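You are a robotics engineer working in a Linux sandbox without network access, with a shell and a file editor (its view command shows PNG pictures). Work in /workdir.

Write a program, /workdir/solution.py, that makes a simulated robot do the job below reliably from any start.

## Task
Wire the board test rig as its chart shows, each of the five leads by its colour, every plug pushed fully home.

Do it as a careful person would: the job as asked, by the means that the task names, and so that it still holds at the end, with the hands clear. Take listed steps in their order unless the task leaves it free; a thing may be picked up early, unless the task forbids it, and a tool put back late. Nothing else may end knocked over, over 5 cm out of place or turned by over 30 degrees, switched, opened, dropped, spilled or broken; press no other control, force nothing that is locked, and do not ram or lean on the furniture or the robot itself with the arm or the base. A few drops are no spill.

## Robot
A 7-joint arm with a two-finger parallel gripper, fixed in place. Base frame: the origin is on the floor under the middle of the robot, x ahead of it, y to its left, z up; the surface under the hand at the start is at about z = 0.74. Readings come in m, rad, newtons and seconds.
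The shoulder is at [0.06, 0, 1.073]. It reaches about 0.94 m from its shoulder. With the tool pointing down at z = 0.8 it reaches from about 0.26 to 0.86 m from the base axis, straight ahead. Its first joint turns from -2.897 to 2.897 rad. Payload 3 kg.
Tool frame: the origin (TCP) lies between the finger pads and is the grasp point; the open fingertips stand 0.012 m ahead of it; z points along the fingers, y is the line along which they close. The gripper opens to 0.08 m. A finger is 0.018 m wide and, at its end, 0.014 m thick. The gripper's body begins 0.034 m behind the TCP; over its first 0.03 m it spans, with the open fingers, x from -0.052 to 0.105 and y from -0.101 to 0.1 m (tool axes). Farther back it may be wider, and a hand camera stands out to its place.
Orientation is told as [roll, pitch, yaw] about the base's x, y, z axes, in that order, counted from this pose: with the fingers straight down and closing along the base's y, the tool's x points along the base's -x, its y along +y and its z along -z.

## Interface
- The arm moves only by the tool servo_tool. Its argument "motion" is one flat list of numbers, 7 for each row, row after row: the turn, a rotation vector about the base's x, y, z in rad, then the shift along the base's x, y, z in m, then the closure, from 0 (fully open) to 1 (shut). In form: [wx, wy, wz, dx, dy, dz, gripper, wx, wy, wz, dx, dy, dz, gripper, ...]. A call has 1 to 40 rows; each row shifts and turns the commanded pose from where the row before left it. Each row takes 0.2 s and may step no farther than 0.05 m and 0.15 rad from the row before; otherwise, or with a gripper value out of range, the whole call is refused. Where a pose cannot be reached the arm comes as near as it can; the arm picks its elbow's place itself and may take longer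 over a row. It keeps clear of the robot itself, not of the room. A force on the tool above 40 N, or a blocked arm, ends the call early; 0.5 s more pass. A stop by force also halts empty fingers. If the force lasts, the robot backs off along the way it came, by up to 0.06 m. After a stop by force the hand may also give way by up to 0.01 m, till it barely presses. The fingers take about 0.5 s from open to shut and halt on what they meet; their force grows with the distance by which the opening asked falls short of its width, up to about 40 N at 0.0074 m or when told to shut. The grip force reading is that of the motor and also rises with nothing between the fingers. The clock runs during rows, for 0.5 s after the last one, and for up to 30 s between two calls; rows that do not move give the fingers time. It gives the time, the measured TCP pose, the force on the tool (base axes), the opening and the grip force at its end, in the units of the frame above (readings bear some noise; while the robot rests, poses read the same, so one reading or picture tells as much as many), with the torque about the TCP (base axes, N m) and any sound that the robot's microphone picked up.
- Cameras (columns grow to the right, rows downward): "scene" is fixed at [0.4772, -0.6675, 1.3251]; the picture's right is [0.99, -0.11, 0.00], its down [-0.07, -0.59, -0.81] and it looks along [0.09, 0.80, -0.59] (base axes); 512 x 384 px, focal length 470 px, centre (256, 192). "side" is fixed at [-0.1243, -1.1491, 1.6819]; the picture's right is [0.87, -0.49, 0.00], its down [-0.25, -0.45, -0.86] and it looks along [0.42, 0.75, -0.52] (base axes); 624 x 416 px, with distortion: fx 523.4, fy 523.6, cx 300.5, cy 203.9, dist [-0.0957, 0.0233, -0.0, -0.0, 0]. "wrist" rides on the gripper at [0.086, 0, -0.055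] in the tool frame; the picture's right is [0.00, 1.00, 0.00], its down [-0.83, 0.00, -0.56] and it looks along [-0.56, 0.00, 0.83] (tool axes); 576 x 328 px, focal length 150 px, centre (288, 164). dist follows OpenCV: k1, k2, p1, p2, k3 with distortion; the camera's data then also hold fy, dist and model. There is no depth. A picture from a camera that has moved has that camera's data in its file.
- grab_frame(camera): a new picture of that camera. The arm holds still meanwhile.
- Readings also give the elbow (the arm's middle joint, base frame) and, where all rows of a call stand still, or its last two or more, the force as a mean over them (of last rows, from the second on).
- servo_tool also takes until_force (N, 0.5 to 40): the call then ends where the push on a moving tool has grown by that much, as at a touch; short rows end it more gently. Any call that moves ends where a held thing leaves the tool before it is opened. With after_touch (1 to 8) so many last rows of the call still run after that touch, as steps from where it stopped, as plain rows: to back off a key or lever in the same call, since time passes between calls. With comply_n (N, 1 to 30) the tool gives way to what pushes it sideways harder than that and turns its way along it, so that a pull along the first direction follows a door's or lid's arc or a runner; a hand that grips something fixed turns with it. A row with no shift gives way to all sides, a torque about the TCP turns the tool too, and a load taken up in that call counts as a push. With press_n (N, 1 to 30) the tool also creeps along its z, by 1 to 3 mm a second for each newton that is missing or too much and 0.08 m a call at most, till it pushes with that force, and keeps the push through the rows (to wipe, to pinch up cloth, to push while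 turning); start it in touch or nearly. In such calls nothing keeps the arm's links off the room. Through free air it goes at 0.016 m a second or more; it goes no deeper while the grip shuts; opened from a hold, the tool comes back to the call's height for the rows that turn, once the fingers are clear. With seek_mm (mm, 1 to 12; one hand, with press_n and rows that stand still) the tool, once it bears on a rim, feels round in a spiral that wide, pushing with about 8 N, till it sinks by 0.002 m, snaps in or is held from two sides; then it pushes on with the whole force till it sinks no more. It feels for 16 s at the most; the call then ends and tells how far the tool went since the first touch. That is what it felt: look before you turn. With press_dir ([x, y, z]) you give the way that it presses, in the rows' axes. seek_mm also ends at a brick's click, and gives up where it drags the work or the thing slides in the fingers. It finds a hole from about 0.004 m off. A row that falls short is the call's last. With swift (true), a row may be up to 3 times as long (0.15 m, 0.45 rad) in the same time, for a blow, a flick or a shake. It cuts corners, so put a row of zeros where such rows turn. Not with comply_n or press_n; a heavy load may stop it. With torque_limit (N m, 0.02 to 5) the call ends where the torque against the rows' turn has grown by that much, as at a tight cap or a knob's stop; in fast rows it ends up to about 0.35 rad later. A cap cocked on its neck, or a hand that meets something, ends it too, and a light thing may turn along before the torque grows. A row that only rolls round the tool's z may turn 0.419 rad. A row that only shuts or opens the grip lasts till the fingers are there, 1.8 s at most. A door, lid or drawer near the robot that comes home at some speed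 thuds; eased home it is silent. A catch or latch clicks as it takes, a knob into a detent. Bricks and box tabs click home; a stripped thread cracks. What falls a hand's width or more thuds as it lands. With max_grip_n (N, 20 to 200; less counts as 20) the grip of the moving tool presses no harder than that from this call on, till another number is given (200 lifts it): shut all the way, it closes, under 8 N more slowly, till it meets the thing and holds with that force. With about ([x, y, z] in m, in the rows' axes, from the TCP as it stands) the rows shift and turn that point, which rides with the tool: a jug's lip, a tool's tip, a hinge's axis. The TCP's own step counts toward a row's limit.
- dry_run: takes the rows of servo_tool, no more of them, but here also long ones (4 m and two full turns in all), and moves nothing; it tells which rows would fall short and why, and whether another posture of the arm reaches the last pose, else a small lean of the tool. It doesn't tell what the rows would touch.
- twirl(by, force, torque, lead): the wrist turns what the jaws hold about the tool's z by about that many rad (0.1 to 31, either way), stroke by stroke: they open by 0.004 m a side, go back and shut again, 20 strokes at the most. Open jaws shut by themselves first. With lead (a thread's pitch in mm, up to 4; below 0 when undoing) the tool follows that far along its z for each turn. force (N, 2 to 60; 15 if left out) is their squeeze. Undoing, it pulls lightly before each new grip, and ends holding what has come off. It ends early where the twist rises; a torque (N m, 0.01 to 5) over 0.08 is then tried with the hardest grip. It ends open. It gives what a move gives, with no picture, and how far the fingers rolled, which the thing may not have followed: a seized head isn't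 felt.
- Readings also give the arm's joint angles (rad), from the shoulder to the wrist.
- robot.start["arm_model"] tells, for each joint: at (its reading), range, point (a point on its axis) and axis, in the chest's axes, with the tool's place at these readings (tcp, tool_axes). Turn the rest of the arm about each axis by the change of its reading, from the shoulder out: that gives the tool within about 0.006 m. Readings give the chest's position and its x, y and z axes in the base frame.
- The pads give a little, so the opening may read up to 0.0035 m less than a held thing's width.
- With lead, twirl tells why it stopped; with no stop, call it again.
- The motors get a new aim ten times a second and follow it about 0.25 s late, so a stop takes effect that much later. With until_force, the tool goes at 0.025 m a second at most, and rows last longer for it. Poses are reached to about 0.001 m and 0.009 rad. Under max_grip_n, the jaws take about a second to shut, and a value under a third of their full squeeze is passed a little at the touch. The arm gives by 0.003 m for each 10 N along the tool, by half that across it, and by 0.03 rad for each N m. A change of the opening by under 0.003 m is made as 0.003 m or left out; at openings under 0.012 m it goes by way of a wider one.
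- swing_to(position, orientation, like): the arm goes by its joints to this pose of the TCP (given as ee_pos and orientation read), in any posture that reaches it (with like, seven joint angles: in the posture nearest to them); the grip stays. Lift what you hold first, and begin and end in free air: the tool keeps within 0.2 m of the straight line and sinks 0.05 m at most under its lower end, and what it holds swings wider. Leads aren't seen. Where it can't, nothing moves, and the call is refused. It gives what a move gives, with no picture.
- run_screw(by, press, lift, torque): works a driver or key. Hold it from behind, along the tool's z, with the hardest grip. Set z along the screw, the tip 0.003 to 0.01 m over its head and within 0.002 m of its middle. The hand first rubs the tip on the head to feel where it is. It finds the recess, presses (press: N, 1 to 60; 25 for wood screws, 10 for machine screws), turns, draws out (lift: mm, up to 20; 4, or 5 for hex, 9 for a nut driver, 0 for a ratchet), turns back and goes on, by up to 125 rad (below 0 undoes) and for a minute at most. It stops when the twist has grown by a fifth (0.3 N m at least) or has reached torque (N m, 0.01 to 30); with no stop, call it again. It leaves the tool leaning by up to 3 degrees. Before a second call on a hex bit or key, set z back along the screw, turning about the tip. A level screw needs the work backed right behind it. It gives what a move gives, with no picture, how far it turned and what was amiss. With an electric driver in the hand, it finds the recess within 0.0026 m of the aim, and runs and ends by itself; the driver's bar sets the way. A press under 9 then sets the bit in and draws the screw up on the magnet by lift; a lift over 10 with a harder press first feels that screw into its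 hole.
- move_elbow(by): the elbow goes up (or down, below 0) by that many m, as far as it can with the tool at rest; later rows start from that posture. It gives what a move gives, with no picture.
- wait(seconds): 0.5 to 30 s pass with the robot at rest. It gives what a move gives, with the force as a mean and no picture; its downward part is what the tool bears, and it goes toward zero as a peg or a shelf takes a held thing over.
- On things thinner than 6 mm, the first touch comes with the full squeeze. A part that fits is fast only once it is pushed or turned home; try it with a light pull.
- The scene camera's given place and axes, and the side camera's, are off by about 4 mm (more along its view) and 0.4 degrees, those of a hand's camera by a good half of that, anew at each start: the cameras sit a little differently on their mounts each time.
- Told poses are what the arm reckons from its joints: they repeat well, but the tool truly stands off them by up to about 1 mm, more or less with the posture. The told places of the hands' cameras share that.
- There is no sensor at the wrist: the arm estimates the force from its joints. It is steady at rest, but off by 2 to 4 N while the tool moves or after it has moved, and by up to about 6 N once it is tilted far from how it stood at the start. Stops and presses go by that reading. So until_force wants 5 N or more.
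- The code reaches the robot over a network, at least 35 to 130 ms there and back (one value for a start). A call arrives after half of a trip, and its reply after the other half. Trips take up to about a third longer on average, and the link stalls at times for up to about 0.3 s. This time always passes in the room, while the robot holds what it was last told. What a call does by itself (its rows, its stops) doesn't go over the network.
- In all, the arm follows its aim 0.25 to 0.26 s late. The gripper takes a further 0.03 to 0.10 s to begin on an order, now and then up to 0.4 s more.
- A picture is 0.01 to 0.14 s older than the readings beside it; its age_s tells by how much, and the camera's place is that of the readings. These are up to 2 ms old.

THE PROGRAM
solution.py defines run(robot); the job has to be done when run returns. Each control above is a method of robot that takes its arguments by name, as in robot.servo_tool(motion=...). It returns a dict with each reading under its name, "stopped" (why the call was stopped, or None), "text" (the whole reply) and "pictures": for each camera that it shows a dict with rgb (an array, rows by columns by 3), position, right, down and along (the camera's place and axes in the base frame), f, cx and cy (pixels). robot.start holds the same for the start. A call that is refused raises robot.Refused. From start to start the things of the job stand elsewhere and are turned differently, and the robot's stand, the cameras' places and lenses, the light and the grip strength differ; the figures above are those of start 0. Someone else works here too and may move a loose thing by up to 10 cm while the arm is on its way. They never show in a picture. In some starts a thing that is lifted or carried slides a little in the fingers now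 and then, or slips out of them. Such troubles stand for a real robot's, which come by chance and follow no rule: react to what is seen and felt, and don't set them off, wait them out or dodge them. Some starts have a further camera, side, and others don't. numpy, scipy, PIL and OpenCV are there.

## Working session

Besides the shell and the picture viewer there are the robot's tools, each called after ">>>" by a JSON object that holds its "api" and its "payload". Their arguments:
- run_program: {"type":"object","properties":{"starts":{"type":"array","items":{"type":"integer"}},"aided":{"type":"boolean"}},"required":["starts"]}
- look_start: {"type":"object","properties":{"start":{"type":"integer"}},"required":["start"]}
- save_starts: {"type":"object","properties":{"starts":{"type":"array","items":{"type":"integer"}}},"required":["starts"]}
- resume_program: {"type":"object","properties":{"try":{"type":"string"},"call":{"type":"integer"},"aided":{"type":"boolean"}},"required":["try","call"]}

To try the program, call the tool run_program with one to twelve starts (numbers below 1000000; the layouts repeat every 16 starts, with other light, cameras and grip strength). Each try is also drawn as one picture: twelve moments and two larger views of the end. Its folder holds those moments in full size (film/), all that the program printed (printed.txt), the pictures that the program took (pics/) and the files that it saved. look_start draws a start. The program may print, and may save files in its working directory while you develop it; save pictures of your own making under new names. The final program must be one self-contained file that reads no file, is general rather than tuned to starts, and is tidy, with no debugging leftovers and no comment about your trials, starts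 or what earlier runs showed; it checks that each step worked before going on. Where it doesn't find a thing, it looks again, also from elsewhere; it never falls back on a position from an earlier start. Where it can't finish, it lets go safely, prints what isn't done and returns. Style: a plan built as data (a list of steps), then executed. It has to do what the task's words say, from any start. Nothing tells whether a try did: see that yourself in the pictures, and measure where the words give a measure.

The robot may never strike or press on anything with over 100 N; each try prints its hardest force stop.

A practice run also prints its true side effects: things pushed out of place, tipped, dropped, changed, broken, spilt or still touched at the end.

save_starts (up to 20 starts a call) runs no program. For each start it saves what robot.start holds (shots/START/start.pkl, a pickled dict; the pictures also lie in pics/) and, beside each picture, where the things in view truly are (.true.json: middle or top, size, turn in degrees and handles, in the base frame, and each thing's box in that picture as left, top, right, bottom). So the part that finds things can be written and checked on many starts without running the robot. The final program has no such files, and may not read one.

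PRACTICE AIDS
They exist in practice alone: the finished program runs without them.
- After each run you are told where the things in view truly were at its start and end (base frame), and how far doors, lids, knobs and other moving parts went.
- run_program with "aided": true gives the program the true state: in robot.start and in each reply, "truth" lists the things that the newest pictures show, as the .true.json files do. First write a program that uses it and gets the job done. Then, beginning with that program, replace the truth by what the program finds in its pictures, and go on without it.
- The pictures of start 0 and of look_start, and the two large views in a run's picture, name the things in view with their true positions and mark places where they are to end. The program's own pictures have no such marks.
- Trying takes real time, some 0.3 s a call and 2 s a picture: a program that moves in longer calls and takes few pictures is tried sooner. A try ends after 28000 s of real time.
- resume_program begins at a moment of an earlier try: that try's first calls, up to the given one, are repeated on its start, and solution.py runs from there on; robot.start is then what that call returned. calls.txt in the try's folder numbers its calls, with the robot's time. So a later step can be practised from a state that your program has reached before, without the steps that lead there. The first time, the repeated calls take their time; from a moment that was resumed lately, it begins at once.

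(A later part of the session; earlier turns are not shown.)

```bash
cd /workdir && cat src/h_job.py
```

```text
# ---------------------------------------------------------------- handling plugs

TIP_GAP = 0.0012
OVER_CABLES = 0.0045
HOVER = 0.04
SNAG_FORCE = 14
PROBES = sorted(((1.6 * column, 1.8 * row + 0.9 * (column % 2)) for column in range(-2, 3) for row in range(-3, 3)),
                key=lambda probe: math.hypot(1.7 * probe[0], probe[1] + 0.4))[:18]


def fingertip_drop(tilt):
    """How far the fingers reach below the grasp point."""
    return 0.012 * math.cos(tilt) + 0.009 * abs(math.sin(tilt))


def fingertips(pose):
    """The height of the fingers' lowest edge."""
    return pose.point[2] - fingertip_drop(pose.tilt)


def wrist_twist(pose):
    """How far the wrist is turned from the middle of its range."""
    return abs(pose.yaw - bearing(pose.point) - rad(45))


def hold_on(kind, slope, back, tip_gap=TIP_GAP):
    """The hold (degrees, mm) that takes a lying plug with the fingertips tip_gap over the bench."""
    tilt = rad(min(slope, 180 - slope))
    return Hold.of(rad(slope), back * MM, fingertip_drop(tilt) + tip_gap - kind.body[2] / 2)


def working_holds(kind):
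    """Holds in which a plug can be pushed home, the best first."""
    if kind.name == "banana":
        return [hold_on(kind, 47, back) for back in (20, 24)]
    return [hold_on(kind, slope, back) for back in (15, 19) for slope in (180, 165)]


def shifting_holds(kind):
    """Holds that serve to lay a plug, or a piece of cable, elsewhere."""
    if kind == CABLE:
        return [hold_on(kind, slope, 8, -0.003) for slope in (180, 0)]
    return ([hold_on(kind, slope, back) for back in (14, 21, 6) for slope in (180, 0, 20, 160)]
            + [hold_on(kind, slope, back, OVER_CABLES) for back in (14, 19, 7) for slope in (180, 0)])


def as_felt(part, kinds, opening):
    """The plug of one of these kinds that fits the fingers' opening, or None. A banana plug may be held on edge."""
    for kind in kinds if part.kind != CABLE else ():
        flat = Plug.about(kind, part.middle, part.yaw, part.dip)
        if abs(opening - flat.width) < 0.0008:
            return flat
        on_edge = replace(flat, roll=math.pi / 4)
        if kind.name == "banana" and flat.width < opening < on_edge.width + 0.0005:
            return on_edge
    return None


def standing_off(seat, gap):
    """The plug drawn back from its seat until its tip is gap before the socket."""
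    return seat.shifted(-seat.axes[:, 0] * (seat.kind.pin[0] + gap))


def approach_gap(end):
    return 0.03 if INSTRUMENTS[end[0]].size[2] > 60 else 0.015


@dataclass(frozen=True)
class Grasp(Sighting):
    """A hold on a part of a lead that was seen."""
    hold: Hold = None

    @property
    def pose(self):
        return self.hold.pose_for(self.part)

    @property
    def cargo(self):
        return cargo_points(self.hold, self.part.kind)

    @property
    def frees(self):
        """Whether the lead's end can be drawn out from under another lead by this grasp."""
        return 0 < self.covered < self.behind - 0.015


class Planner:
    """Chooses grasps, ways and places that the hand has room for and the arm can reach."""

    def __init__(self, arm, room, eyes):
        self.arm, self.room, self.eyes = arm, room, eyes
        self.tried, self.parked = [], []

    def fits(self, grasp):
        return min(self.room.clearance(grasp.pose.shifted(UP * rise), grasp.jaws) for rise in (0, HOVER)) > 0.003

    def is_cornered(self, seen):
        """Whether the plug lies so hard by an instrument that the hand has little or no room to take it."""
        holds = working_holds if self.room.gap(seen.part.middle) < 0.045 else shifting_holds
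        return not any(self.fits(Grasp(**vars(seen), hold=hold)) for hold in holds(seen.part.kind))

    def times_tried(self, grasp):
        """How often the fingers have gone for this lead at this very spot."""
        return sum(other.lead == grasp.lead and np.linalg.norm(other.pose.point - grasp.pose.point) < 0.006
                   for other in self.tried)

    def way_to(self, grasp):
        hover = grasp.pose.shifted(UP * HOVER)
        return find_way(self.arm, self.room, hover, grasp.jaws, 0.15, after=[grasp.pose])

    def seats_for(self, end, hold, roll):
        """Poses for the plug in its socket that leave the hand room, the best first."""
        upright = self.room.seat(end).dip > 0
        rated = []
        for swivel in np.radians((0, 15, -15, 30, -30, 45, -45, 60, -60) if upright else (0,)):
            seat = replace(self.room.seat(end, swivel), roll=roll)
            gap = min(self.room.clearance(hold.pose_for(plug), seat.width + 0.005)
                      for plug in (seat, standing_off(seat, 0.01)))
            if gap > -0.001:
                rated.append((min(gap, 0.004) - 0.002 * abs(swivel), seat))
        return [seat for _, seat in sorted(rated, key=lambda pair: -pair[0])]

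    def carry(self, grasp, end, before=()):
        """A seat and the way to it, from the last of the poses before or else from where the tool is; or None."""
        start, hold = before[-1] if before else self.arm.aim, grasp.hold
        for seat in self.seats_for(end, hold, grasp.part.roll):
            goal = hold.pose_for(standing_off(seat, approach_gap(end)))
            over_others = np.linalg.norm(goal.point - start.point) > 0.25 and grasp.lead.length > 0.4 and seat.dip > 0
            way = find_way(self.arm, self.room, goal, seat.width, 0.16 if over_others else 0.04, grasp.cargo,
                           before, [hold.pose_for(seat.shifted(seat.axes[:, 0] * 0.012))])
            if way:
                return seat, way
        return None

    def working_grasp(self, plugs, ends):
        """A grasp in which a plug can be both picked up and pushed home in one of the sockets, or None."""
        for seen, end in itertools.product(plugs, ends):
            if seen.part.kind != self.room.seat(end).kind or seen.score < (0.82 if seen.part.dip > 0.1 else SURE):
                continue
            for hold in working_holds(seen.part.kind):
                grasp = Grasp(**vars(seen), hold=hold)
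                print('      try', self.fits(grasp), self.eyes.in_fingers_way(grasp), self.times_tried(grasp))  # dev
                if self.fits(grasp) and self.eyes.in_fingers_way(grasp) < 10 and self.times_tried(grasp) < 2:
                    way = self.way_to(grasp)
                    if way and self.carry(grasp, end, way + [grasp.pose]):
                        return grasp
        return None

    def shifting_grasp(self, plugs):
        """The grasp, on a plug or else on its cable, that meets the least of other leads and lifts none; or None."""
        rated = []
        for seen in plugs + [piece for seen in plugs for piece in self.eyes.cable_behind(seen)]:
            for rank, hold in enumerate(shifting_holds(seen.part.kind)):
                grasp = Grasp(**vars(seen), hold=hold)
                if self.fits(grasp):
                    twist = max(0.0, wrist_twist(grasp.pose) - rad(90))
                    cost = self.eyes.in_fingers_way(grasp) + 0.6 * rank + 5 * twist + 80 * self.times_tried(grasp)
                    cost += 200 * (any(plug.covered for plug in plugs) and not grasp.frees)
                    cost += 40 + 400 * seen.behind if seen.part.kind == CABLE else 70 * (seen.score < SURE)
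                    cost += 15 * abs(seen.skew)
                    rated.append((cost, grasp))
        for cost, grasp in sorted(rated, key=lambda pair: pair[0]):
            if not self.eyes.is_fenced_in(grasp) and self.way_to(grasp):
                print('    shift grasp', grasp.part.kind.name, round(grasp.behind, 3), 'skew', round(grasp.skew, 1), 'cov', round(grasp.covered, 3), round(cost), round(math.degrees(grasp.hold.slope)), grasp.hold.shoulder * 1000)  # dev
                return grasp
        return None

    def is_handy(self, place):
        """Whether a plug that is laid there can be picked up for its socket, even if its cable turns it a little."""
        for by in np.radians((0, -35, 35)):
            pose = working_holds(place.kind)[0].pose_for(Plug.about(place.kind, place.middle, place.yaw + by))
            outward = math.cos(pose.yaw - bearing(pose.point)) * math.sin(pose.tilt)
            wrist = np.linalg.norm(pose.point[:2]) - 0.2 * outward
            if not (wrist_twist(pose) < rad(150) and 0.42 < wrist < 0.78
                    and self.room.gap(pose.point + HAND_BODY @ pose.axes.T) > 0.02):
                return False
        return True

    def parking_places(self, grasp, near, urge):
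        """Poses on the free bench for the held part that leave its plug handy, the best first.

        Urge weighs the distance from near against that from where the part lay.
        A cable turns its plug to point away from the lead's other end, and a plug trails behind a dragged cable.
        """
        part, trailing = grasp.part, np.clip(grasp.behind - 0.015, 0.0, 0.11)
        anchors = [self.room.seated[end].point(-0.06) for end in grasp.lead.ends if end in self.room.seated]
        used = [place for lead, place in self.parked if lead == grasp.lead]
        reach = grasp.lead.length - max(grasp.behind, 0.025) - 0.075
        grid, rated = (range(-300, -80, 30), range(-510, 331, 30)), []
        for (depth, left), crowding in zip(itertools.product(*grid), self.eyes.crowding(grasp, *grid).ravel()):
            middle = self.room.row.point((depth, left, 0)) + UP * part.kind.body[2] / 2
            remote = 0.7 * (np.linalg.norm(middle - part.middle) + urge * np.linalg.norm(middle - near)) + 2 * crowding
            remote += 2 * grasp.frees * max(0.0, grasp.covered + 0.05 - (part.middle - middle) @ heading(part.yaw))
            remote += 2 * (part.kind == CABLE and not grasp.frees) * max(0.0, grasp.behind + 0.07 + depth * MM)
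            remote += 0.2 * sum(np.linalg.norm(middle - place) < 0.05 for place in used)
            for swing in np.radians(range(-150, 181, 30)):
                yaw = part.yaw + swing
                if all(np.linalg.norm(middle - heading(yaw) * 0.05 - anchor) < reach for anchor in anchors):
                    strain = 0.04 * sum(abs(wrap(bearing(middle - anchor) - yaw)) for anchor in anchors)
                    strain += 0.06 * abs(swing) + trailing * abs(wrap(bearing(part.middle - middle) - yaw))
                    rated.append((remote + strain, middle, yaw))
        for _, middle, yaw in sorted(rated, key=lambda entry: entry[0]):
            plug = Plug.about(part.kind, middle + heading(yaw) * trailing, yaw)
            if self.is_handy(plug) and self.eyes.bench_free(plug, part):
                yield Plug.about(part.kind, middle, yaw)

    def way_to_park(self, grasp, near, urge):
        """The way on which the held part is laid down on a free place of the bench."""
        for place in itertools.islice(self.parking_places(grasp, near, urge), 60):
            goal = replace(grasp.hold.pose_for(place), yaw=grasp.pose.yaw + place.yaw - grasp.part.yaw)
            goal = goal.shifted(UP * max(0.0, self.room.table + TIP_GAP - fingertips(goal)))
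            if self.room.clearance(goal, replace(grasp, skew=0.0).jaws) > 0.003:
                over, floor = goal.shifted(UP * 0.01), 0.0 if grasp.frees else 0.05
                way = find_way(self.arm, self.room, over, self.arm.opening, floor, grasp.cargo, after=[goal])
                if way:
                    print('    aside', ((place.middle - self.room.row.foot) @ self.room.row.axes * 1000).round(), round(math.degrees(place.yaw - grasp.part.yaw)))  # dev
                    self.parked.append((grasp.lead, place.middle))
                    return way + [goal]
        raise Trouble("there is no free place to lay the plug")

    def way_to_spread(self, grasp):
        """The way on which a lead, held by one plug, is lifted clear and then trailed across the free bench."""
        arm, row, lefts = self.arm, self.room.row, range(-330, 211, 30)
        crowding = self.eyes.crowding(grasp, (-250, -200, -150), lefts).mean(axis=0)
        here = (arm.point - row.foot) @ row.axes[:, 1] / MM
        spans = sorted((crowding[min(first, last):max(first, last) + 1].mean() + 1e-4 * abs(lefts[first] - here),
                        lefts[first], lefts[last])
                       for first, last in itertools.permutations(range(len(lefts)), 2) if abs(first - last) == 6)
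        tilt, height = grasp.hold.pose_for(replace(grasp.part, dip=0.0)).tilt, min(grasp.lead.length, 0.42) / MM
        for _, first, last in spans:
            top = Pose(row.point((-220, first, height)), arm.aim.yaw, tilt)
            low = replace(top, point=row.point((-220, last, 90)))
            way = find_way(arm, self.room, top, arm.opening, 0.0, grasp.cargo, after=[low])
            if way:
                print('    spread', first, last)  # dev
                return way + [low]
        raise Trouble("there is no way to lift the lead")


class Wiring:
    """The steps of the job, and the skills that they are made of."""

    def __init__(self, robot):
        self.arm = Arm(robot)
        self.room = self.eyes = self.planner = self.held = None
        self.verified, self.strained = set(), set()

    def plugs_in(self):
        return len(self.room.seated) if self.room else 0

    def note_strain(self):
        """After a stop by force, note the plugs that may have been pulled at: those near, and the held lead's."""
        if self.room and self.arm.stopped:
            self.strained.update(end for end, seat in self.room.seated.items()
                                 if np.linalg.norm(seat.middle - self.arm.point) < 0.2
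                                 or self.held and end in self.held.lead.ends)

    def lower_beside(self, goal, tip_gap):
        """Bring the open fingers down to goal. Gives whether they got there without meeting anything."""
        arm, table = self.arm, self.room.table
        goal = goal.shifted(UP * max(0.0, table + tip_gap - fingertips(goal)))
        arm.go(goal.shifted(UP * HOVER))
        arm.go(goal.shifted(UP * 0.015), step=0.01)
        arm.settle(goal.shifted(UP * 0.008))
        if fingertips(goal) < table + 0.003:
            arm.move(goal.shifted(-UP * 0.006), step=0.0012, until_force=5)
            print('    touch', round((fingertips(arm.pose) - table) * 1000, 1))  # dev
            free = fingertips(arm.pose) < table + 0.0025
            arm.settle(goal.at_height(arm.point[2] + tip_gap - 0.0004))
        else:
            free = arm.move(goal, step=0.002, until_force=6)
            arm.settle(goal if free else goal.at_height(arm.point[2] + 0.001))
        return free

    def pick_up(self, grasp):
        """Grip the part and note how it sits in the fingers. Gives whether it is a plug that is held squarely."""
        arm, lead, part = self.arm, grasp.lead, grasp.part
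        way = self.planner.way_to(grasp)
        if not way:
            raise Trouble("there is no way to the plug")
        self.planner.tried.append(grasp)
        arm.width = grasp.jaws + 0.004 * (part.middle[2] - self.room.table > part.kind.body[2] / 2 + 0.001)
        arm.go(*way)
        if part.kind != CABLE:
            part = self.eyes.confirm(grasp)
        free = self.lower_beside(grasp.hold.pose_for(part), 0.0005 if part.kind == CABLE else TIP_GAP)
        if not free:
            self.planner.tried.append(grasp)
        if fingertips(arm.pose) > part.middle[2] + part.kind.body[2] / 2 - 0.002:
            raise Trouble("the fingers did not get down beside the plug")
        arm.grip(0.0)
        print('    grip', arm.opening, arm.robot.last['grip_force'])  # dev
        if not arm.is_holding():
            raise Trouble("the fingers closed on nothing")
        felt = as_felt(part, [self.room.seat(end).kind for end in lead.ends], arm.opening)
        self.held = replace(grasp, part=felt or part, hold=grasp.hold.as_gripped(arm, felt or part))
        return bool(free and felt)

    def carry(self, way):
        """Take the held part along the way; a snag or a slip ends it."""
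        arm = self.arm
        arrived = arm.move(*way, step=0.015, swing=0.08, until_force=SNAG_FORCE)
        if not arm.is_holding():
            raise Trouble("the plug slipped out of the fingers")
        if not arrived:
            raise Trouble("the lead snagged" if arm.stopped else "the arm fell short of its goal")

    def let_go(self, retreat):
        self.arm.grip(self.arm.opening + 0.006)
        self.held = None
        self.arm.go(self.arm.aim.shifted(retreat * 0.03), step=0.008)
        self.arm.go(self.arm.aim.shifted(retreat * 0.03 + UP * 0.02), step=0.015)

    def lay_down(self, near, urge=0.4):
        """Lay the held part on the bench, so that its plug can be taken for its socket."""
        *way, goal = self.planner.way_to_park(self.held, near, urge)
        self.carry(way)
        self.arm.move(goal, step=0.004, until_force=6)
        self.let_go(UP)

    def press_in(self, seat, hold, limit):
        """Push the plug along the socket's axis with up to limit (N), and ease off again.

        Gives how far the plug then stands out from its seat.
        """
        arm, along = self.arm, seat.axes[:, 0]
        home, idle = hold.pose_for(seat).point, arm.force
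        log = []  # dev
        force = 0.0
        for _ in range(25):
            arm.nudge(along * np.clip((limit + 2 - force) / 3000, 0.0007, 0.003))
            short, force = (home - arm.point) @ along, (idle - arm.force) @ along
            log.append(f'{short * 1000:.1f}:{force:.0f}' + '!' * ('out of reach' in arm.robot.last['text']))  # dev
            on_rim = seat.kind.name == "banana" and force > 9 and short > 0.0115
            if on_rim or force > limit or short < -0.004 or arm.stopped:
                break
        print('    push', ' '.join(log), '| side', ((arm.point - home) @ seat.axes * 1000).round(1)[1:], ((arm.force - idle) @ seat.axes).round()[1:])  # dev
        arm.ease_off(force)
        return short

    def feel_in(self, seat, hold):
        """Feel for the socket and push the pin into it. Gives how far the plug still stands out."""
        for left, above in PROBES:
            trial = seat.shifted(seat.axes @ (0.0, left * MM, above * MM))
            self.arm.settle(hold.pose_for(standing_off(trial, 0.003)))
            short = self.press_in(trial, hold, 21)
            if seat.kind.pin[0] - short > min(seat.kind.pin[0] - 0.002, 0.0065):
                return short
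            self.arm.go(hold.pose_for(standing_off(trial, 0.003)), step=0.005)
        self.arm.go(hold.pose_for(standing_off(seat, 0.012)), step=0.005)
        raise Trouble("the plug did not go in")

    def push_home(self, end, seat, hold, short):
        """With the fingers round a plug whose pin is in its socket, take hold anew and push till it goes no farther."""
        arm, along = self.arm, seat.axes[:, 0]
        self.held = None
        self.room.seated.pop(end, None)
        for _ in range(5):
            before = max(short, 0.0)
            plug = seat.shifted(-along * before)
            arm.grip(seat.width + 0.005)
            arm.go(arm.aim.shifted(along * ((hold.pose_for(plug).point - arm.point) @ along - 0.003)), step=0.005)
            arm.grip(0.0)
            if not arm.is_holding():
                self.strained.update(LEAD_IN[end].ends)
                raise Trouble("the plug is not in its socket")
            gripped = hold.as_gripped(arm, plug)
            short = self.press_in(seat, gripped, 26)
            if before - max(short, 0.0) < 0.0008 and short > -0.002:
                break
        if short > 0.003:
            arm.go(gripped.pose_for(standing_off(seat, 0.012)), step=0.004)
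            self.held = Grasp(LEAD_IN[end], seat, hold=gripped)
            raise Trouble("the plug stuck on its way in")
        self.room.seated[end] = seat
        self.strained.discard(end)
        self.let_go(-arm.axes[:, 2])

    def insert(self, ends):
        """Take the held plug to one of these sockets and push it home. Gives whether there was a way to one."""
        lead, hold = self.held.lead, self.held.hold
        for end in ends:
            carry = self.room.seat(end).kind == self.held.part.kind and self.planner.carry(self.held, end)
            if carry:
                seat, way = carry
                self.carry(way)
                self.arm.robot.tag = 'hand ' + lead.name; self.arm.look()  # dev
                self.arm.robot.note(lead, hold.plug_at(self.arm.pose, seat.kind), f'in hand {self.arm.opening} {end[1]} sw {math.degrees(wrap(2 * (seat.yaw - self.room.row.yaw)) / 2):.0f}')  # dev
                self.push_home(end, seat, hold, self.feel_in(seat, hold))
                return True
        return False

    def return_to(self, end):
        """Bring the open fingers round the plug that should be in this socket. Gives its seat and the hold."""
        arm, room = self.arm, self.room
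        before = room.seated.pop(end)
        hold = working_holds(before.kind)[0]
        seats = self.planner.seats_for(end, hold, before.roll)
        room.seated[end] = before
        arm.width = before.width + 0.005
        for seat in sorted(seats, key=lambda seat: abs(wrap(seat.yaw - before.yaw))):
            goal = hold.pose_for(seat.shifted(-seat.axes[:, 0] * 0.003))
            way = find_way(arm, room, goal.shifted(-goal.axes[:, 2] * 0.04), arm.width, 0.15, after=[goal])
            if way:
                arm.go(*way)
                arm.go(goal, step=0.003, until_force=12)
                return seat, hold
        raise Trouble("there is no way to the plug")

    def unplug(self, end):
        """Draw the plug out of this socket and keep hold of it."""
        arm = self.arm
        seat, hold = self.return_to(end)
        del self.room.seated[end]
        arm.grip(0.0)
        if not arm.is_holding():
            raise Trouble("the plug is not in its socket")
        self.held = Grasp(LEAD_IN[end], seat, hold=hold.as_gripped(arm, seat))
        arm.go(self.held.hold.pose_for(standing_off(seat, approach_gap(end))), step=0.004)

    def lay_out(self, lead):
        """Fetch a plug that is out of sight or reach: lift its lead by the other end and lay it on the open bench."""
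        seated = [end for end in lead.ends if end in self.room.seated]
        if not seated:
            raise Trouble("neither plug of the lead was found where the fingers can take it")
        self.unplug(seated[0])
        self.carry(self.planner.way_to_spread(self.held))
        self.held = replace(self.held, part=self.held.hold.plug_at(self.arm.aim, self.held.part.kind))
        self.lay_down(self.held.part.middle)

    def find(self, lead):
        if self.arm.is_wound_up():
            self.stand_clear()
        return self.eyes.find(lead)

    def shift_loose_plug(self, lead, is_astray, place, urge):
        """While the one loose plug of a lead is astray, lay it near this place (mm, in the row's axes)."""
        for _ in range(3 if sum(end in self.room.seated for end in lead.ends) == 1 else 0):
            grasp = self.planner.shifting_grasp([seen for seen in self.find(lead) if is_astray(seen.part.middle)])
            if not grasp:
                break
            self.pick_up(grasp)
            self.lay_down(self.room.row.point(place), urge)

    def in_front_of(self, point):
        return self.room.row.point((-130, (point - self.room.row.foot) @ self.room.row.axes[:, 1] / MM, 0))

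    def back_off(self):
        """Draw the hand a little away from whatever it is near, on the freest way."""
        arm, out = self.arm, -self.room.row.axes[:, 0]

        def freedom(direction):
            return sum(min(0.008, self.room.clearance(arm.aim.shifted(direction * by), arm.width))
                       for by in (0.01, 0.02, 0.03, 0.04))

        direction = max((-arm.axes[:, 2], UP, unit(UP + out), unit(0.3 * UP + out)), key=freedom)
        arm.move(arm.aim.shifted(direction * 0.04), step=0.008, until_force=12)

    def recover(self):
        """Lay whatever is held back near its place, and take the open hand up and back to its first posture."""
        arm = self.arm
        self.note_strain()
        if self.held and arm.is_holding():
            try:
                self.lay_down(self.held.part.middle)
            except Trouble:
                arm.move(arm.aim.at_height(self.room.table + fingertip_drop(arm.aim.tilt) + 0.004), until_force=8)
        self.held = None
        arm.grip(max(arm.opening + 0.006, 0.016))
        if self.room:
            self.back_off()
        self.stand_clear()

    # the steps that a plan is made of

    def survey(self):
        if not self.room:
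            self.room = survey(self.arm)
            self.eyes = Eyes(self.arm, self.room)
            self.planner = Planner(self.arm, self.room, self.eyes)
            _pk.dump(({n:(p.foot,p.yaw) for n,p in self.room.placements.items()},self.arm.mount),open('rig.pkl','wb'))  # dev
            print('RIG', self.room.row.foot, round(math.degrees(self.room.row.yaw), 1))  # dev

    def connect(self, colour, *which):
        """Push the lead's loose plugs home in these of its two sockets; two alike go in this order."""
        lead, shifts = CHART[colour], 0
        for moves in itertools.count():
            open_ends = [lead.ends[k] for k in which if lead.ends[k] not in self.room.seated]
            ends = list({self.room.seat(end).kind: end for end in reversed(open_ends)}.values())[::-1]
            if not ends:
                return
            if moves == 12:
                raise Trouble("the plug does not stay where it can be taken")
            plugs = self.find(lead)
            cornered = [seen for seen in plugs if self.planner.is_cornered(seen)]
            first = self.planner.shifting_grasp(cornered) if shifts < 2 else None
            free = not first and (shifts > 1 or not any(seen.covered for seen in plugs))
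            working = self.planner.working_grasp(plugs, ends) if free else None
            grasp = first or working or (shifts < 5 and self.planner.shifting_grasp(plugs))
            if not grasp:
                self.lay_out(lead)
                shifts = 0
            elif self.pick_up(grasp) and working and self.insert(ends):
                shifts = 0
            else:
                self.lay_down(self.in_front_of(self.room.seat(ends[0]).shoulder))
                shifts += 1

    def draw_out(self, colour, place):
        """Take the lead's loose plug away from the instruments' fronts, where other leads are going to hang."""
        self.shift_loose_plug(CHART[colour], lambda point: self.room.gap(point) < 0.07, place, urge=0.8)

    def set_aside(self, colour, place):
        """Lay the lead's loose plug near this place, out of the other leads' way."""
        near = self.room.row.point(place)
        self.shift_loose_plug(CHART[colour], lambda point: np.linalg.norm(point - near) > 0.13, place, urge=2.5)

    def inspect(self, instrument):
        """Look at the plugs in an instrument's sockets. Push again those that were pulled at or are not seen home."""
        self.verified = {end for end in self.verified if end[0] != instrument}
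        for upright in (False, True):
            ends = [end for end, seat in self.room.seated.items() if (end[0], seat.dip > 0) == (instrument, upright)]
            doubtful = self.eyes.doubtful(ends) if ends else []
            for end in [end for end in ends if end in doubtful or end in self.strained]:
                self.strained.discard(end)
                self.push_home(end, *self.return_to(end), 0.0)
            self.verified.update(ends)

    def stand_clear(self):
        """Take the hand up and away from the rig, into the posture in which the arm began."""
        arm = self.arm
        for _ in range(4):
            way = find_way(arm, self.room, REST, arm.width, 0.2) if self.room else [REST]
            if way and arm.move(*way):
                return arm.unwind()
            self.note_strain()
            if self.room:
                self.back_off()


# ---------------------------------------------------------------- the plan

REST = Pose(np.array([0.48, 0.0, 1.02]), 0.0)
ATTEMPTS, ROUNDS = 4, 5
INSPECTION = [("inspect", instrument) for instrument in ("hub", "tester", "board", "meter", "supply")]
PLAN = [
    ("survey",),
    ("connect", "black", 0),
    ("draw_out", "black", (-130, -50, 0)),
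    ("connect", "red", 0, 1),
    ("set_aside", "black", (-220, 90, 0)),
    ("connect", "yellow", 1, 0),
    ("connect", "blue", 0, 1),
    ("connect", "white", 0, 1),
    *INSPECTION,
    ("connect", "black", 0, 1),
    *INSPECTION,
    ("stand_clear",),
]


def carry_out(job, step):
    """Do one step of the plan, starting it anew after a trouble."""
    name, *arguments = step
    for _ in range(ATTEMPTS):
        print(name, *arguments, job.arm.robot.last['clock'])  # dev
        try:
            return getattr(job, name)(*arguments)
        except (Trouble, job.arm.robot.Refused) as trouble:
            print(f"Trouble in step {step}: {trouble}")
            job.recover()


def run(robot):
    robot = _Spy(robot)  # dev
    job = Wiring(robot)
    robot.w = job  # dev
    for rounds_left in reversed(range(ROUNDS)):
        for step in PLAN:
            before = job.plugs_in()
            carry_out(job, step)
            if not job.room or (rounds_left and job.plugs_in() < before):
                job.verified.clear()
                break
        missing = [f"{lead.name} lead in {' '.join(end)}" for end, lead in LEAD_IN.items() if end not in job.verified]
        if not missing:
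            break
    print("Not done: " + "; ".join(missing) if missing else "All ten plugs are home.")
    print('END', robot.last['clock'], '\n.' + ' ' * 2500 + '.')  # dev
```

```bash
cd /workdir && cat src/a_head.py src/b_geom.py src/c_rig.py
```

```text
"""Wire the board test rig as its chart shows.

The wrist camera finds the five instruments and their sockets, which also calibrates the camera.
Each plug is then found, fitted in 3-D, picked up, pushed home by feel and checked by eye.
"""
import itertools
import math
from dataclasses import dataclass, replace
from functools import cached_property

import cv2
import numpy as np
from scipy import ndimage
from scipy.optimize import least_squares
from scipy.spatial.transform import Rotation

MM = 0.001
UP = np.array([0.0, 0.0, 1.0])
TABLE_Z = 0.74
rad = math.radians

# ---------------------------------------------------------------- what the things look like

GREY, WHITE, DARK, METAL = (150, 150, 150), (235, 235, 232), (40, 40, 42), (170, 170, 170)
RED, GREEN, ORANGE, BEIGE = (200, 50, 50), (50, 130, 70), (215, 115, 45), (175, 170, 152)


@dataclass(frozen=True)
class Socket:
    """A socket in its instrument's axes (mm): depth behind the front, left of the middle, height."""
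    place: tuple
    kind: str
    on_top: bool = False
    colour: tuple = DARK


@dataclass(frozen=True)
class Instrument:
    """A box of size (depth, width, height) in mm, with its usual place (depth, left) beside the meter.

    Marks on its top are (near, far, right, left, colour); juts are boxes (low, high) that stand out from it.
    """
    size: tuple
    colour: tuple
    row_place: tuple
    marks: tuple
    sockets: dict
    juts: tuple = ()


INSTRUMENTS = {
    "supply": Instrument(
        (150, 130, 110), BEIGE, (29, 150), ((50, 130, -42, 42, (130, 127, 114)),),
        {"-": Socket((0, 38, 26.2), "banana"), "GND": Socket((0, 0, 26.2), "banana", colour=GREEN),
         "+": Socket((0, -38, 26.2), "banana", colour=RED)},
        (((-15, -53, 55), (0, -31, 102)),)),
    "meter": Instrument(
        (158, 90, 37), ORANGE, (0, 0),
        ((6, 152, -41, 41, (75, 75, 80)), (118, 147, -34, 34, (170, 185, 155)), (59, 101, -21, 21, (50, 50, 52))),
        {"A": Socket((17, 29, 36.5), "banana", True, RED), "COM": Socket((17, 0, 36.5), "banana", True),
         "V": Socket((17, -29, 36.5), "banana", True, RED)},
        (((54, -26, 37), (106, 26, 52)),)),
    "board": Instrument(
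        (110, 140, 28), (115, 117, 125), (9, -160),
        ((52, 102, -52, 52, (50, 85, 55)), (60, 92, 50, 64, WHITE), (60, 92, -64, -50, WHITE),
         (6, 14, -55, -29, WHITE)),
        {"BAT+": Socket((16, 48.2, 28.5), "banana", True, RED), "BAT-": Socket((16, 10, 28.5), "banana", True),
         "USB": Socket((0, -42, 13.3), "small")},
        (((50, -66, 28), (104, 66, 46)),)),
    "tester": Instrument(
        (55, 92, 30), (60, 60, 62), (19, -325),
        ((27, 50, -29, 29, (35, 40, 55)), (7, 15, 9, 35, (190, 190, 190)), (7, 15, -29, -15, (190, 190, 190))),
        {"OUT": Socket((0, 22, 13.3), "wide"), "IN": Socket((0, -22, 13.3), "small")}),
    "hub": Instrument(
        (70, 84, 34), WHITE, (19, -445), (),
        {"5V": Socket((0, 20, 14.2), "wide"), "9V": Socket((0, -20, 14.2), "wide")}),
}
PORT_OPENINGS = {"wide": (12.8, 5.2), "small": (9.0, 3.0)}
CHART_BOX = (165, -520, 0), (330, 300, 280)


@dataclass(frozen=True)
class PlugKind:
    """Length, width and height (m) of a plug's body and of its pin."""
    name: str
    body: tuple
    pin: tuple


PLUG_KINDS = {kind.name: kind for kind in (
    PlugKind("banana", (0.028, 0.0111, 0.0111), (0.014, 0.004, 0.004)),
    PlugKind("wide", (0.025, 0.0151, 0.0083), (0.010, 0.012, 0.0045)),
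    PlugKind("small", (0.024, 0.012, 0.0073), (0.007, 0.0083, 0.0025)))}
CABLE = PlugKind("cable", (0.016, 0.0038, 0.0038), (0.0, 0.0, 0.0))


@dataclass(frozen=True)
class Lead:
    """A lead's colour, its length (m), and the two sockets that the chart gives it."""
    name: str
    colour: tuple
    length: float
    ends: tuple


CHART = {lead.name: lead for lead in (
    Lead("black", DARK, 0.52, (("supply", "-"), ("board", "BAT-"))),
    Lead("red", (173, 49, 45), 0.31, (("supply", "+"), ("meter", "A"))),
    Lead("yellow", (203, 165, 37), 0.34, (("meter", "COM"), ("board", "BAT+"))),
    Lead("blue", (58, 88, 157), 0.32, (("board", "USB"), ("tester", "OUT"))),
    Lead("white", WHITE, 0.32, (("tester", "IN"), ("hub", "5V"))))}
LEAD_IN = {end: lead for lead in CHART.values() for end in lead.ends}


# ---------------------------------------------------------------- geometry and pictures

FINGERS_DOWN = np.diag([-1.0, 1.0, -1.0])


def unit(vector):
    return np.asarray(vector, float) / np.linalg.norm(vector)


def heading(angle):
    return np.array([math.cos(angle), math.sin(angle), 0.0])


def bearing(vector):
    return math.atan2(vector[1], vector[0])


def wrap(angle):
    return (angle + math.pi) % (2 * math.pi) - math.pi


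def turn(rotation_vector):
    return Rotation.from_rotvec(rotation_vector).as_matrix()


def turn_between(start, end):
    return Rotation.from_matrix(end @ start.T).as_rotvec()


@dataclass(frozen=True)
class Pose:
    """A pose of the tool. At yaw 0 the camera is on the robot's side; a positive tilt lowers the camera."""
    point: np.ndarray
    yaw: float
    tilt: float = 0.0

    @property
    def axes(self):
        return turn(UP * self.yaw) @ turn([0.0, -self.tilt, 0.0]) @ FINGERS_DOWN

    def shifted(self, shift):
        return replace(self, point=self.point + shift)

    def at_height(self, height):
        return self.shifted(UP * (height - self.point[2]))

    def within_wrist(self):
        """The same pose, with the yaw that lies nearest to the middle of the wrist's range."""
        middle = bearing(self.point) + rad(45)
        return replace(self, yaw=middle + wrap(self.yaw - middle))

    def toward(self, other, share):
        return Pose(self.point + (other.point - self.point) * share, self.yaw + (other.yaw - self.yaw) * share,
                    self.tilt + (other.tilt - self.tilt) * share)


def between(start, end, step, swing):
    """Poses after start up to end, at most step (m) and swing (rad) apart."""
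    angle = math.hypot(end.yaw - start.yaw, end.tilt - start.tilt)
    count = max(1, math.ceil(max(np.linalg.norm(end.point - start.point) / step, angle / swing)))
    return [start.toward(end, k / count) for k in range(1, count + 1)]


@dataclass(frozen=True)
class Plug:
    """A plug's pose: the middle of its body's front, its pin's bearing and dip below level, and its roll."""
    kind: PlugKind
    shoulder: np.ndarray
    yaw: float
    dip: float = 0.0
    roll: float = 0.0

    @cached_property
    def axes(self):
        """Columns: along the pin, to its left, and above it."""
        return Rotation.from_euler("xyz", (self.roll, self.dip, self.yaw)).as_matrix()

    def point(self, ahead, left=0.0, above=0.0):
        return self.shoulder + self.axes @ (ahead, left, above)

    @property
    def middle(self):
        return self.point(-self.kind.body[0] / 2)

    @property
    def width(self):
        """How much room the body takes between fingers that close level on it."""
        return self.kind.body[1] * abs(math.cos(self.roll)) + self.kind.body[2] * abs(math.sin(self.roll))

    def shifted(self, shift):
        return replace(self, shoulder=self.shoulder + shift)

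    @classmethod
    def about(cls, kind, middle, *angles):
        """The plug whose body has its middle there."""
        plug = cls(kind, np.asarray(middle, float), *angles)
        return plug.shifted(plug.axes[:, 0] * kind.body[0] / 2)


@dataclass(frozen=True)
class Hold:
    """How a plug sits in the fingers: its shoulder in the tool's axes, and its pin's slope from the tool's x to z."""
    shoulder: np.ndarray
    slope: float

    @classmethod
    def of(cls, slope, back, above):
        """The hold whose grasp point lies back from the plug's shoulder and above its axis."""
        along = np.array([math.cos(slope), 0.0, math.sin(slope)])
        down = np.array([-along[2], 0.0, along[0]]) * math.copysign(1.0, along[0])
        return cls(along * back + down * above, slope)

    def as_gripped(self, tool, plug):
        """This hold as it turns out when the tool, where it is, closes on the plug."""
        return replace(self, shoulder=tool.axes.T @ (plug.shoulder - tool.point) * (1, 0, 1))

    def pose_for(self, plug):
        """The tool's pose that goes with this pose of the plug."""
        if self.slope < math.pi / 2:
            pose = Pose(plug.shoulder, plug.yaw + math.pi, plug.dip - self.slope)
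        else:
            pose = Pose(plug.shoulder, plug.yaw, math.pi - self.slope - plug.dip)
        return pose.shifted(-pose.axes @ self.shoulder).within_wrist()

    def plug_at(self, pose, kind):
        """The plug's pose that goes with this pose of the tool."""
        shoulder = pose.point + pose.axes @ self.shoulder
        if self.slope < math.pi / 2:
            return Plug(kind, shoulder, pose.yaw + math.pi, pose.tilt + self.slope)
        return Plug(kind, shoulder, pose.yaw, math.pi - self.slope - pose.tilt)


CAMERA_PLACE = np.array([0.086, 0.0, -0.055])
CAMERA_SLANT = rad(34.2)
CAMERA_AXES = np.array([[0.0, 1.0, 0.0], [-math.cos(CAMERA_SLANT), 0.0, -math.sin(CAMERA_SLANT)],
                        [-math.sin(CAMERA_SLANT), 0.0, math.cos(CAMERA_SLANT)]])


def looking_at(target, yaw, slant, distance):
    """The tool pose whose camera sees target from that distance, slant off the vertical, in the picture's middle."""
    sight = heading(yaw) * math.sin(slant) - UP * math.cos(slant)
    pose = Pose(target - sight * distance, yaw, slant - CAMERA_SLANT)
    return pose.shifted(-pose.axes @ CAMERA_PLACE).within_wrist()


def bench_colour(pixels):
    """The commonest light, nearly grey colour: the bench's."""
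    light = pixels.mean(axis=1)
    tint = (pixels[:, [0, 2]] + 5) / (pixels[:, 1:2] + 5)
    chosen = (np.abs(tint - 1).max(axis=1) < 0.35) & (light > 0.6 * np.percentile(light, 80))
    return np.median(pixels[chosen] if chosen.any() else pixels, axis=0).astype(np.float32)


def tones(rgb):
    """Brightness and two colour differences, weighted for matching drawings against pictures."""
    return rgb @ np.float32([[0.2, 1.0, 0.5], [0.3, -1.0, 0.5], [0.1, 0.0, -1.0]])


class View:
    """A wrist picture with the camera's pose, corrected by the mount's error (shift, turn) in the camera's axes."""

    def __init__(self, picture, mount, opening):
        self.focal = picture["f"]
        self.middle = np.array([picture["cx"], picture["cy"]]) - 0.5
        self.told_place = np.array(picture["position"], float)
        self.told_axes = Rotation.from_matrix([picture["right"], picture["down"], picture["along"]]).as_matrix()
        self.correct(mount)
        rgb = np.asarray(picture["rgb"], np.float32)
        self.room = self.clear_of_hand(rgb.shape[:2], opening)
        gain = GREY[0] / bench_colour(rgb[self.room > 0])
        self.rgb, self.brightest = rgb * gain, 248 * gain.mean()

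    def correct(self, mount):
        self.place = self.told_place + self.told_axes.T @ mount[:3]
        self.axes = turn(mount[3:]) @ self.told_axes

    def project(self, points):
        local = (points - self.place) @ self.axes.T
        return self.middle + self.focal * local[..., :2] / np.maximum(local[..., 2:], 1e-4)

    def ray(self, pixels):
        flat = (np.asarray(pixels, float) - self.middle) / self.focal
        return np.concatenate([flat, np.ones_like(flat[..., :1])], -1) @ self.axes

    def sample(self, image, points, outside=0.0):
        """The values of image (this view's size) at a 2-D array of points."""
        pixels = self.project(points).astype(np.float32)
        return cv2.remap(image, pixels[..., 0], pixels[..., 1], cv2.INTER_LINEAR, borderValue=(outside,) * 3)

    def clear_of_hand(self, shape, opening):
        """1 where the picture shows the room, 0 where it shows the fingers or the gripper's body."""
        mask = np.ones(shape, np.uint8)
        for side in (-1, 1):
            corners = [(x, side * (opening / 2 + y), z) for x in (-0.012, 0.013)
                       for y, z in ((-0.003, 0.016), (0.017, 0.016), (-0.003, -0.036), (0.032, -0.036))]
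            local = (np.array(corners) - CAMERA_PLACE) @ CAMERA_AXES.T
            outline = self.middle + self.focal * local[:, :2] / local[:, 2:]
            cv2.fillConvexPoly(mask, cv2.convexHull(outline.round().astype(np.int32)), 0)
        mask[int(self.middle[1] + 0.62 * self.focal):] = 0
        return mask.astype(np.float32)


def plane(origin, row_axis, column_axis, rows, columns):
    """Points of a plane as a 2-D array, at the given distances along its two axes."""
    return origin + rows[:, None, None] * row_axis + columns[None, :, None] * column_axis


def span(low, high, step):
    return low + step * np.arange(round((high - low) / step) + 1)


def best_match(image, template):
    """The correlation of the best match and its (row, column), to a fraction of a cell."""
    score = cv2.matchTemplate(image, template, cv2.TM_CCOEFF_NORMED)
    peak = np.array(np.unravel_index(score.argmax(), score.shape))
    place = peak.astype(float)
    for axis, step in enumerate(np.eye(2, dtype=int)):
        if 0 < peak[axis] < score.shape[axis] - 1:
            before, here, after = score[tuple(peak - step)], score[tuple(peak)], score[tuple(peak + step)]
            place[axis] += 0.5 * (before - after) / min(before - 2 * here + after, -1e-9)
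    return float(score.max()), place


# ---------------------------------------------------------------- the rig

@dataclass
class Placement:
    """Where an instrument stands: the middle of its front's foot, and the bearing from its front to its back."""
    foot: np.ndarray
    yaw: float

    @property
    def axes(self):
        return turn(UP * self.yaw)

    def point(self, millimetres):
        return self.foot + np.asarray(millimetres, float) * MM @ self.axes.T


def top_template(model, eye, cell):
    """A drawing of an instrument as seen from eye (mm, its own axes), in the plane of its top, with its first cell."""
    depth, width, height = model.size
    top = np.array([(back, left) for back in (0, depth) for left in (-width / 2, width / 2)])
    outline = np.concatenate([top, top + (eye[:2] - top) * height / eye[2]])
    rows, columns = (span(low - 9, high + 9, cell) for low, high in zip(outline.min(axis=0), outline.max(axis=0)))
    first = np.array([rows[0], columns[0]])
    back, left = np.meshgrid(rows, columns, indexing="ij")
    image = np.full(back.shape + (3,), GREY, np.float32)
    hull = cv2.convexHull(((outline - first)[:, ::-1] / cell).round().astype(np.int32))
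    cv2.fillConvexPoly(image, hull, [0.7 * level for level in model.colour])
    for near, far, right_end, left_end, colour in ((0, depth, -width / 2, width / 2, model.colour),) + model.marks:
        image[(back >= near) & (back <= far) & (left >= right_end) & (left <= left_end)] = colour
    for socket in model.sockets.values():
        if socket.on_top:
            image[np.hypot(back - socket.place[0], left - socket.place[1]) < 8.5] = socket.colour
    return cv2.GaussianBlur(image, (0, 0), 0.8), first


def match_top(view, model, guess, reach, turns, cell):
    """Search for an instrument within reach (mm) of a guessed placement. Gives (score, placement)."""
    template, first = top_template(model, (view.place - guess.foot) @ guess.axes / MM, cell)
    cells = round(reach / cell)
    rows, columns = (first[k] + cell * np.arange(-cells, template.shape[k] + cells) for k in range(2))
    image = tones(np.where(view.room[..., None] > 0, view.rgb, np.float32(GREY[0])))
    best = (-1.0, guess)
    for by in np.radians(turns):
        frame = Placement(guess.foot, guess.yaw + by)
        points = plane(frame.point((0, 0, model.size[2])), *frame.axes.T[:2], rows * MM, columns * MM)
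        score, place = best_match(view.sample(image, points), tones(template))
        if score > best[0]:
            best = (score, Placement(frame.point((*(place - cells) * cell, 0)), frame.yaw))
    return best


def socket_template(model, socket, cell, blur):
    """A drawing of a socket with a little of the face around it."""
    if socket.kind == "banana":
        rows = columns = span(-10.5, 10.5, cell)
        radius = np.hypot(*np.meshgrid(rows, columns, indexing="ij"))
        layers = (radius < 8.3, socket.colour), (radius < 3.8, METAL), (radius < 2.1, (15, 15, 15))
    else:
        width, height = PORT_OPENINGS[socket.kind]
        rows, columns = span(-4.5, 4.5, cell), span(-width / 2 - 4.5, width / 2 + 4.5, cell)
        up, across = np.abs(np.meshgrid(rows, columns, indexing="ij"))
        outside = np.maximum(up - height / 2, across - width / 2)
        layers = (outside < 1.2, METAL), (outside < 0, (15, 15, 15))
    face = model.marks[0][4] if model.colour == ORANGE else model.colour
    image = np.full((len(rows), len(columns), 3), face, np.float32)
    for where, colour in layers:
        image[where] = colour
    return cv2.GaussianBlur(image, (0, 0), blur / cell), rows, columns


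def spot_socket(view, model, socket, placement, reach):
    """The pixel at which the view shows a socket that is expected within reach (mm), or None."""
    cell = 0.25
    middle, (back, left, up) = placement.point(socket.place), placement.axes.T
    normal, row_axis = (up, back) if socket.on_top else (-back, up)
    sight = view.place - middle
    distance = np.linalg.norm(sight)
    if distance > 0.2 or sight @ normal < 0.5 * distance or unit(sight) @ view.axes[2] > -0.75:
        return None
    template, rows, columns = socket_template(model, socket, cell, 0.8 * distance / view.focal / MM)
    around = [span(axis[0] - reach, axis[-1] + reach, cell) * MM for axis in (rows, columns)]
    score, place = best_match(view.sample(view.rgb, plane(middle, row_axis, left, *around)), template)
    shift = place * cell - reach
    found = middle + (shift[0] * row_axis + shift[1] * left) * MM
    seen = view.sample(view.room, plane(found, row_axis, left, rows * MM, columns * MM))
    if score < 0.55 or np.abs(shift).max() > reach - cell or seen.min() < 0.5:
        return None
    return view.project(found)


def adjust(views, placements, mount, reach):
    """Fit the placements and the camera's mount to the sockets seen in all views.

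    Gives the placements, the mount and, for each instrument, how many sightings agree with the fit.
    """
    names = list(placements)
    sightings = [(view, name, socket, pixel) for view in views for name in names
                 for socket in INSTRUMENTS[name].sockets.values()
                 if (pixel := spot_socket(view, INSTRUMENTS[name], socket, placements[name], reach)) is not None]
    first = np.array([[*placements[name].foot, placements[name].yaw] for name in names])

    def unpack(x):
        for view in views:
            view.correct(x[:6])
        return {name: Placement(row[:3], row[3]) for name, row in zip(names, x[6:].reshape(-1, 4))}

    def misses(x):
        placed = unpack(x)
        return np.array([view.project(placed[name].point(socket.place)) - pixel
                         for view, name, socket, pixel in sightings]).reshape(-1, 2)

    def residuals(x):
        rows = x[6:].reshape(-1, 4)
        return np.concatenate([misses(x).ravel() / 0.3, x[:3] / (2.5 * MM), x[3:6] / 0.005,
                               ((rows - first) / (0.01, 0.01, 0.01, 0.03)).ravel(),
                               [(rows[:, 2].mean() - TABLE_Z) / (0.5 * MM)],
                               ((rows[:, 2:] - rows[:, 2:].mean(axis=0)) / (0.4 * MM, 0.003)).ravel()])

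    fit = least_squares(residuals, np.concatenate([mount, first.ravel()]), loss="soft_l1", x_scale=MM)
    agreeing = np.linalg.norm(misses(fit.x), axis=1) < 1.2
    counts = {name: sum(good and seen[1] == name for good, seen in zip(agreeing, sightings)) for name in names}
    return unpack(fit.x), fit.x[:6], counts
```

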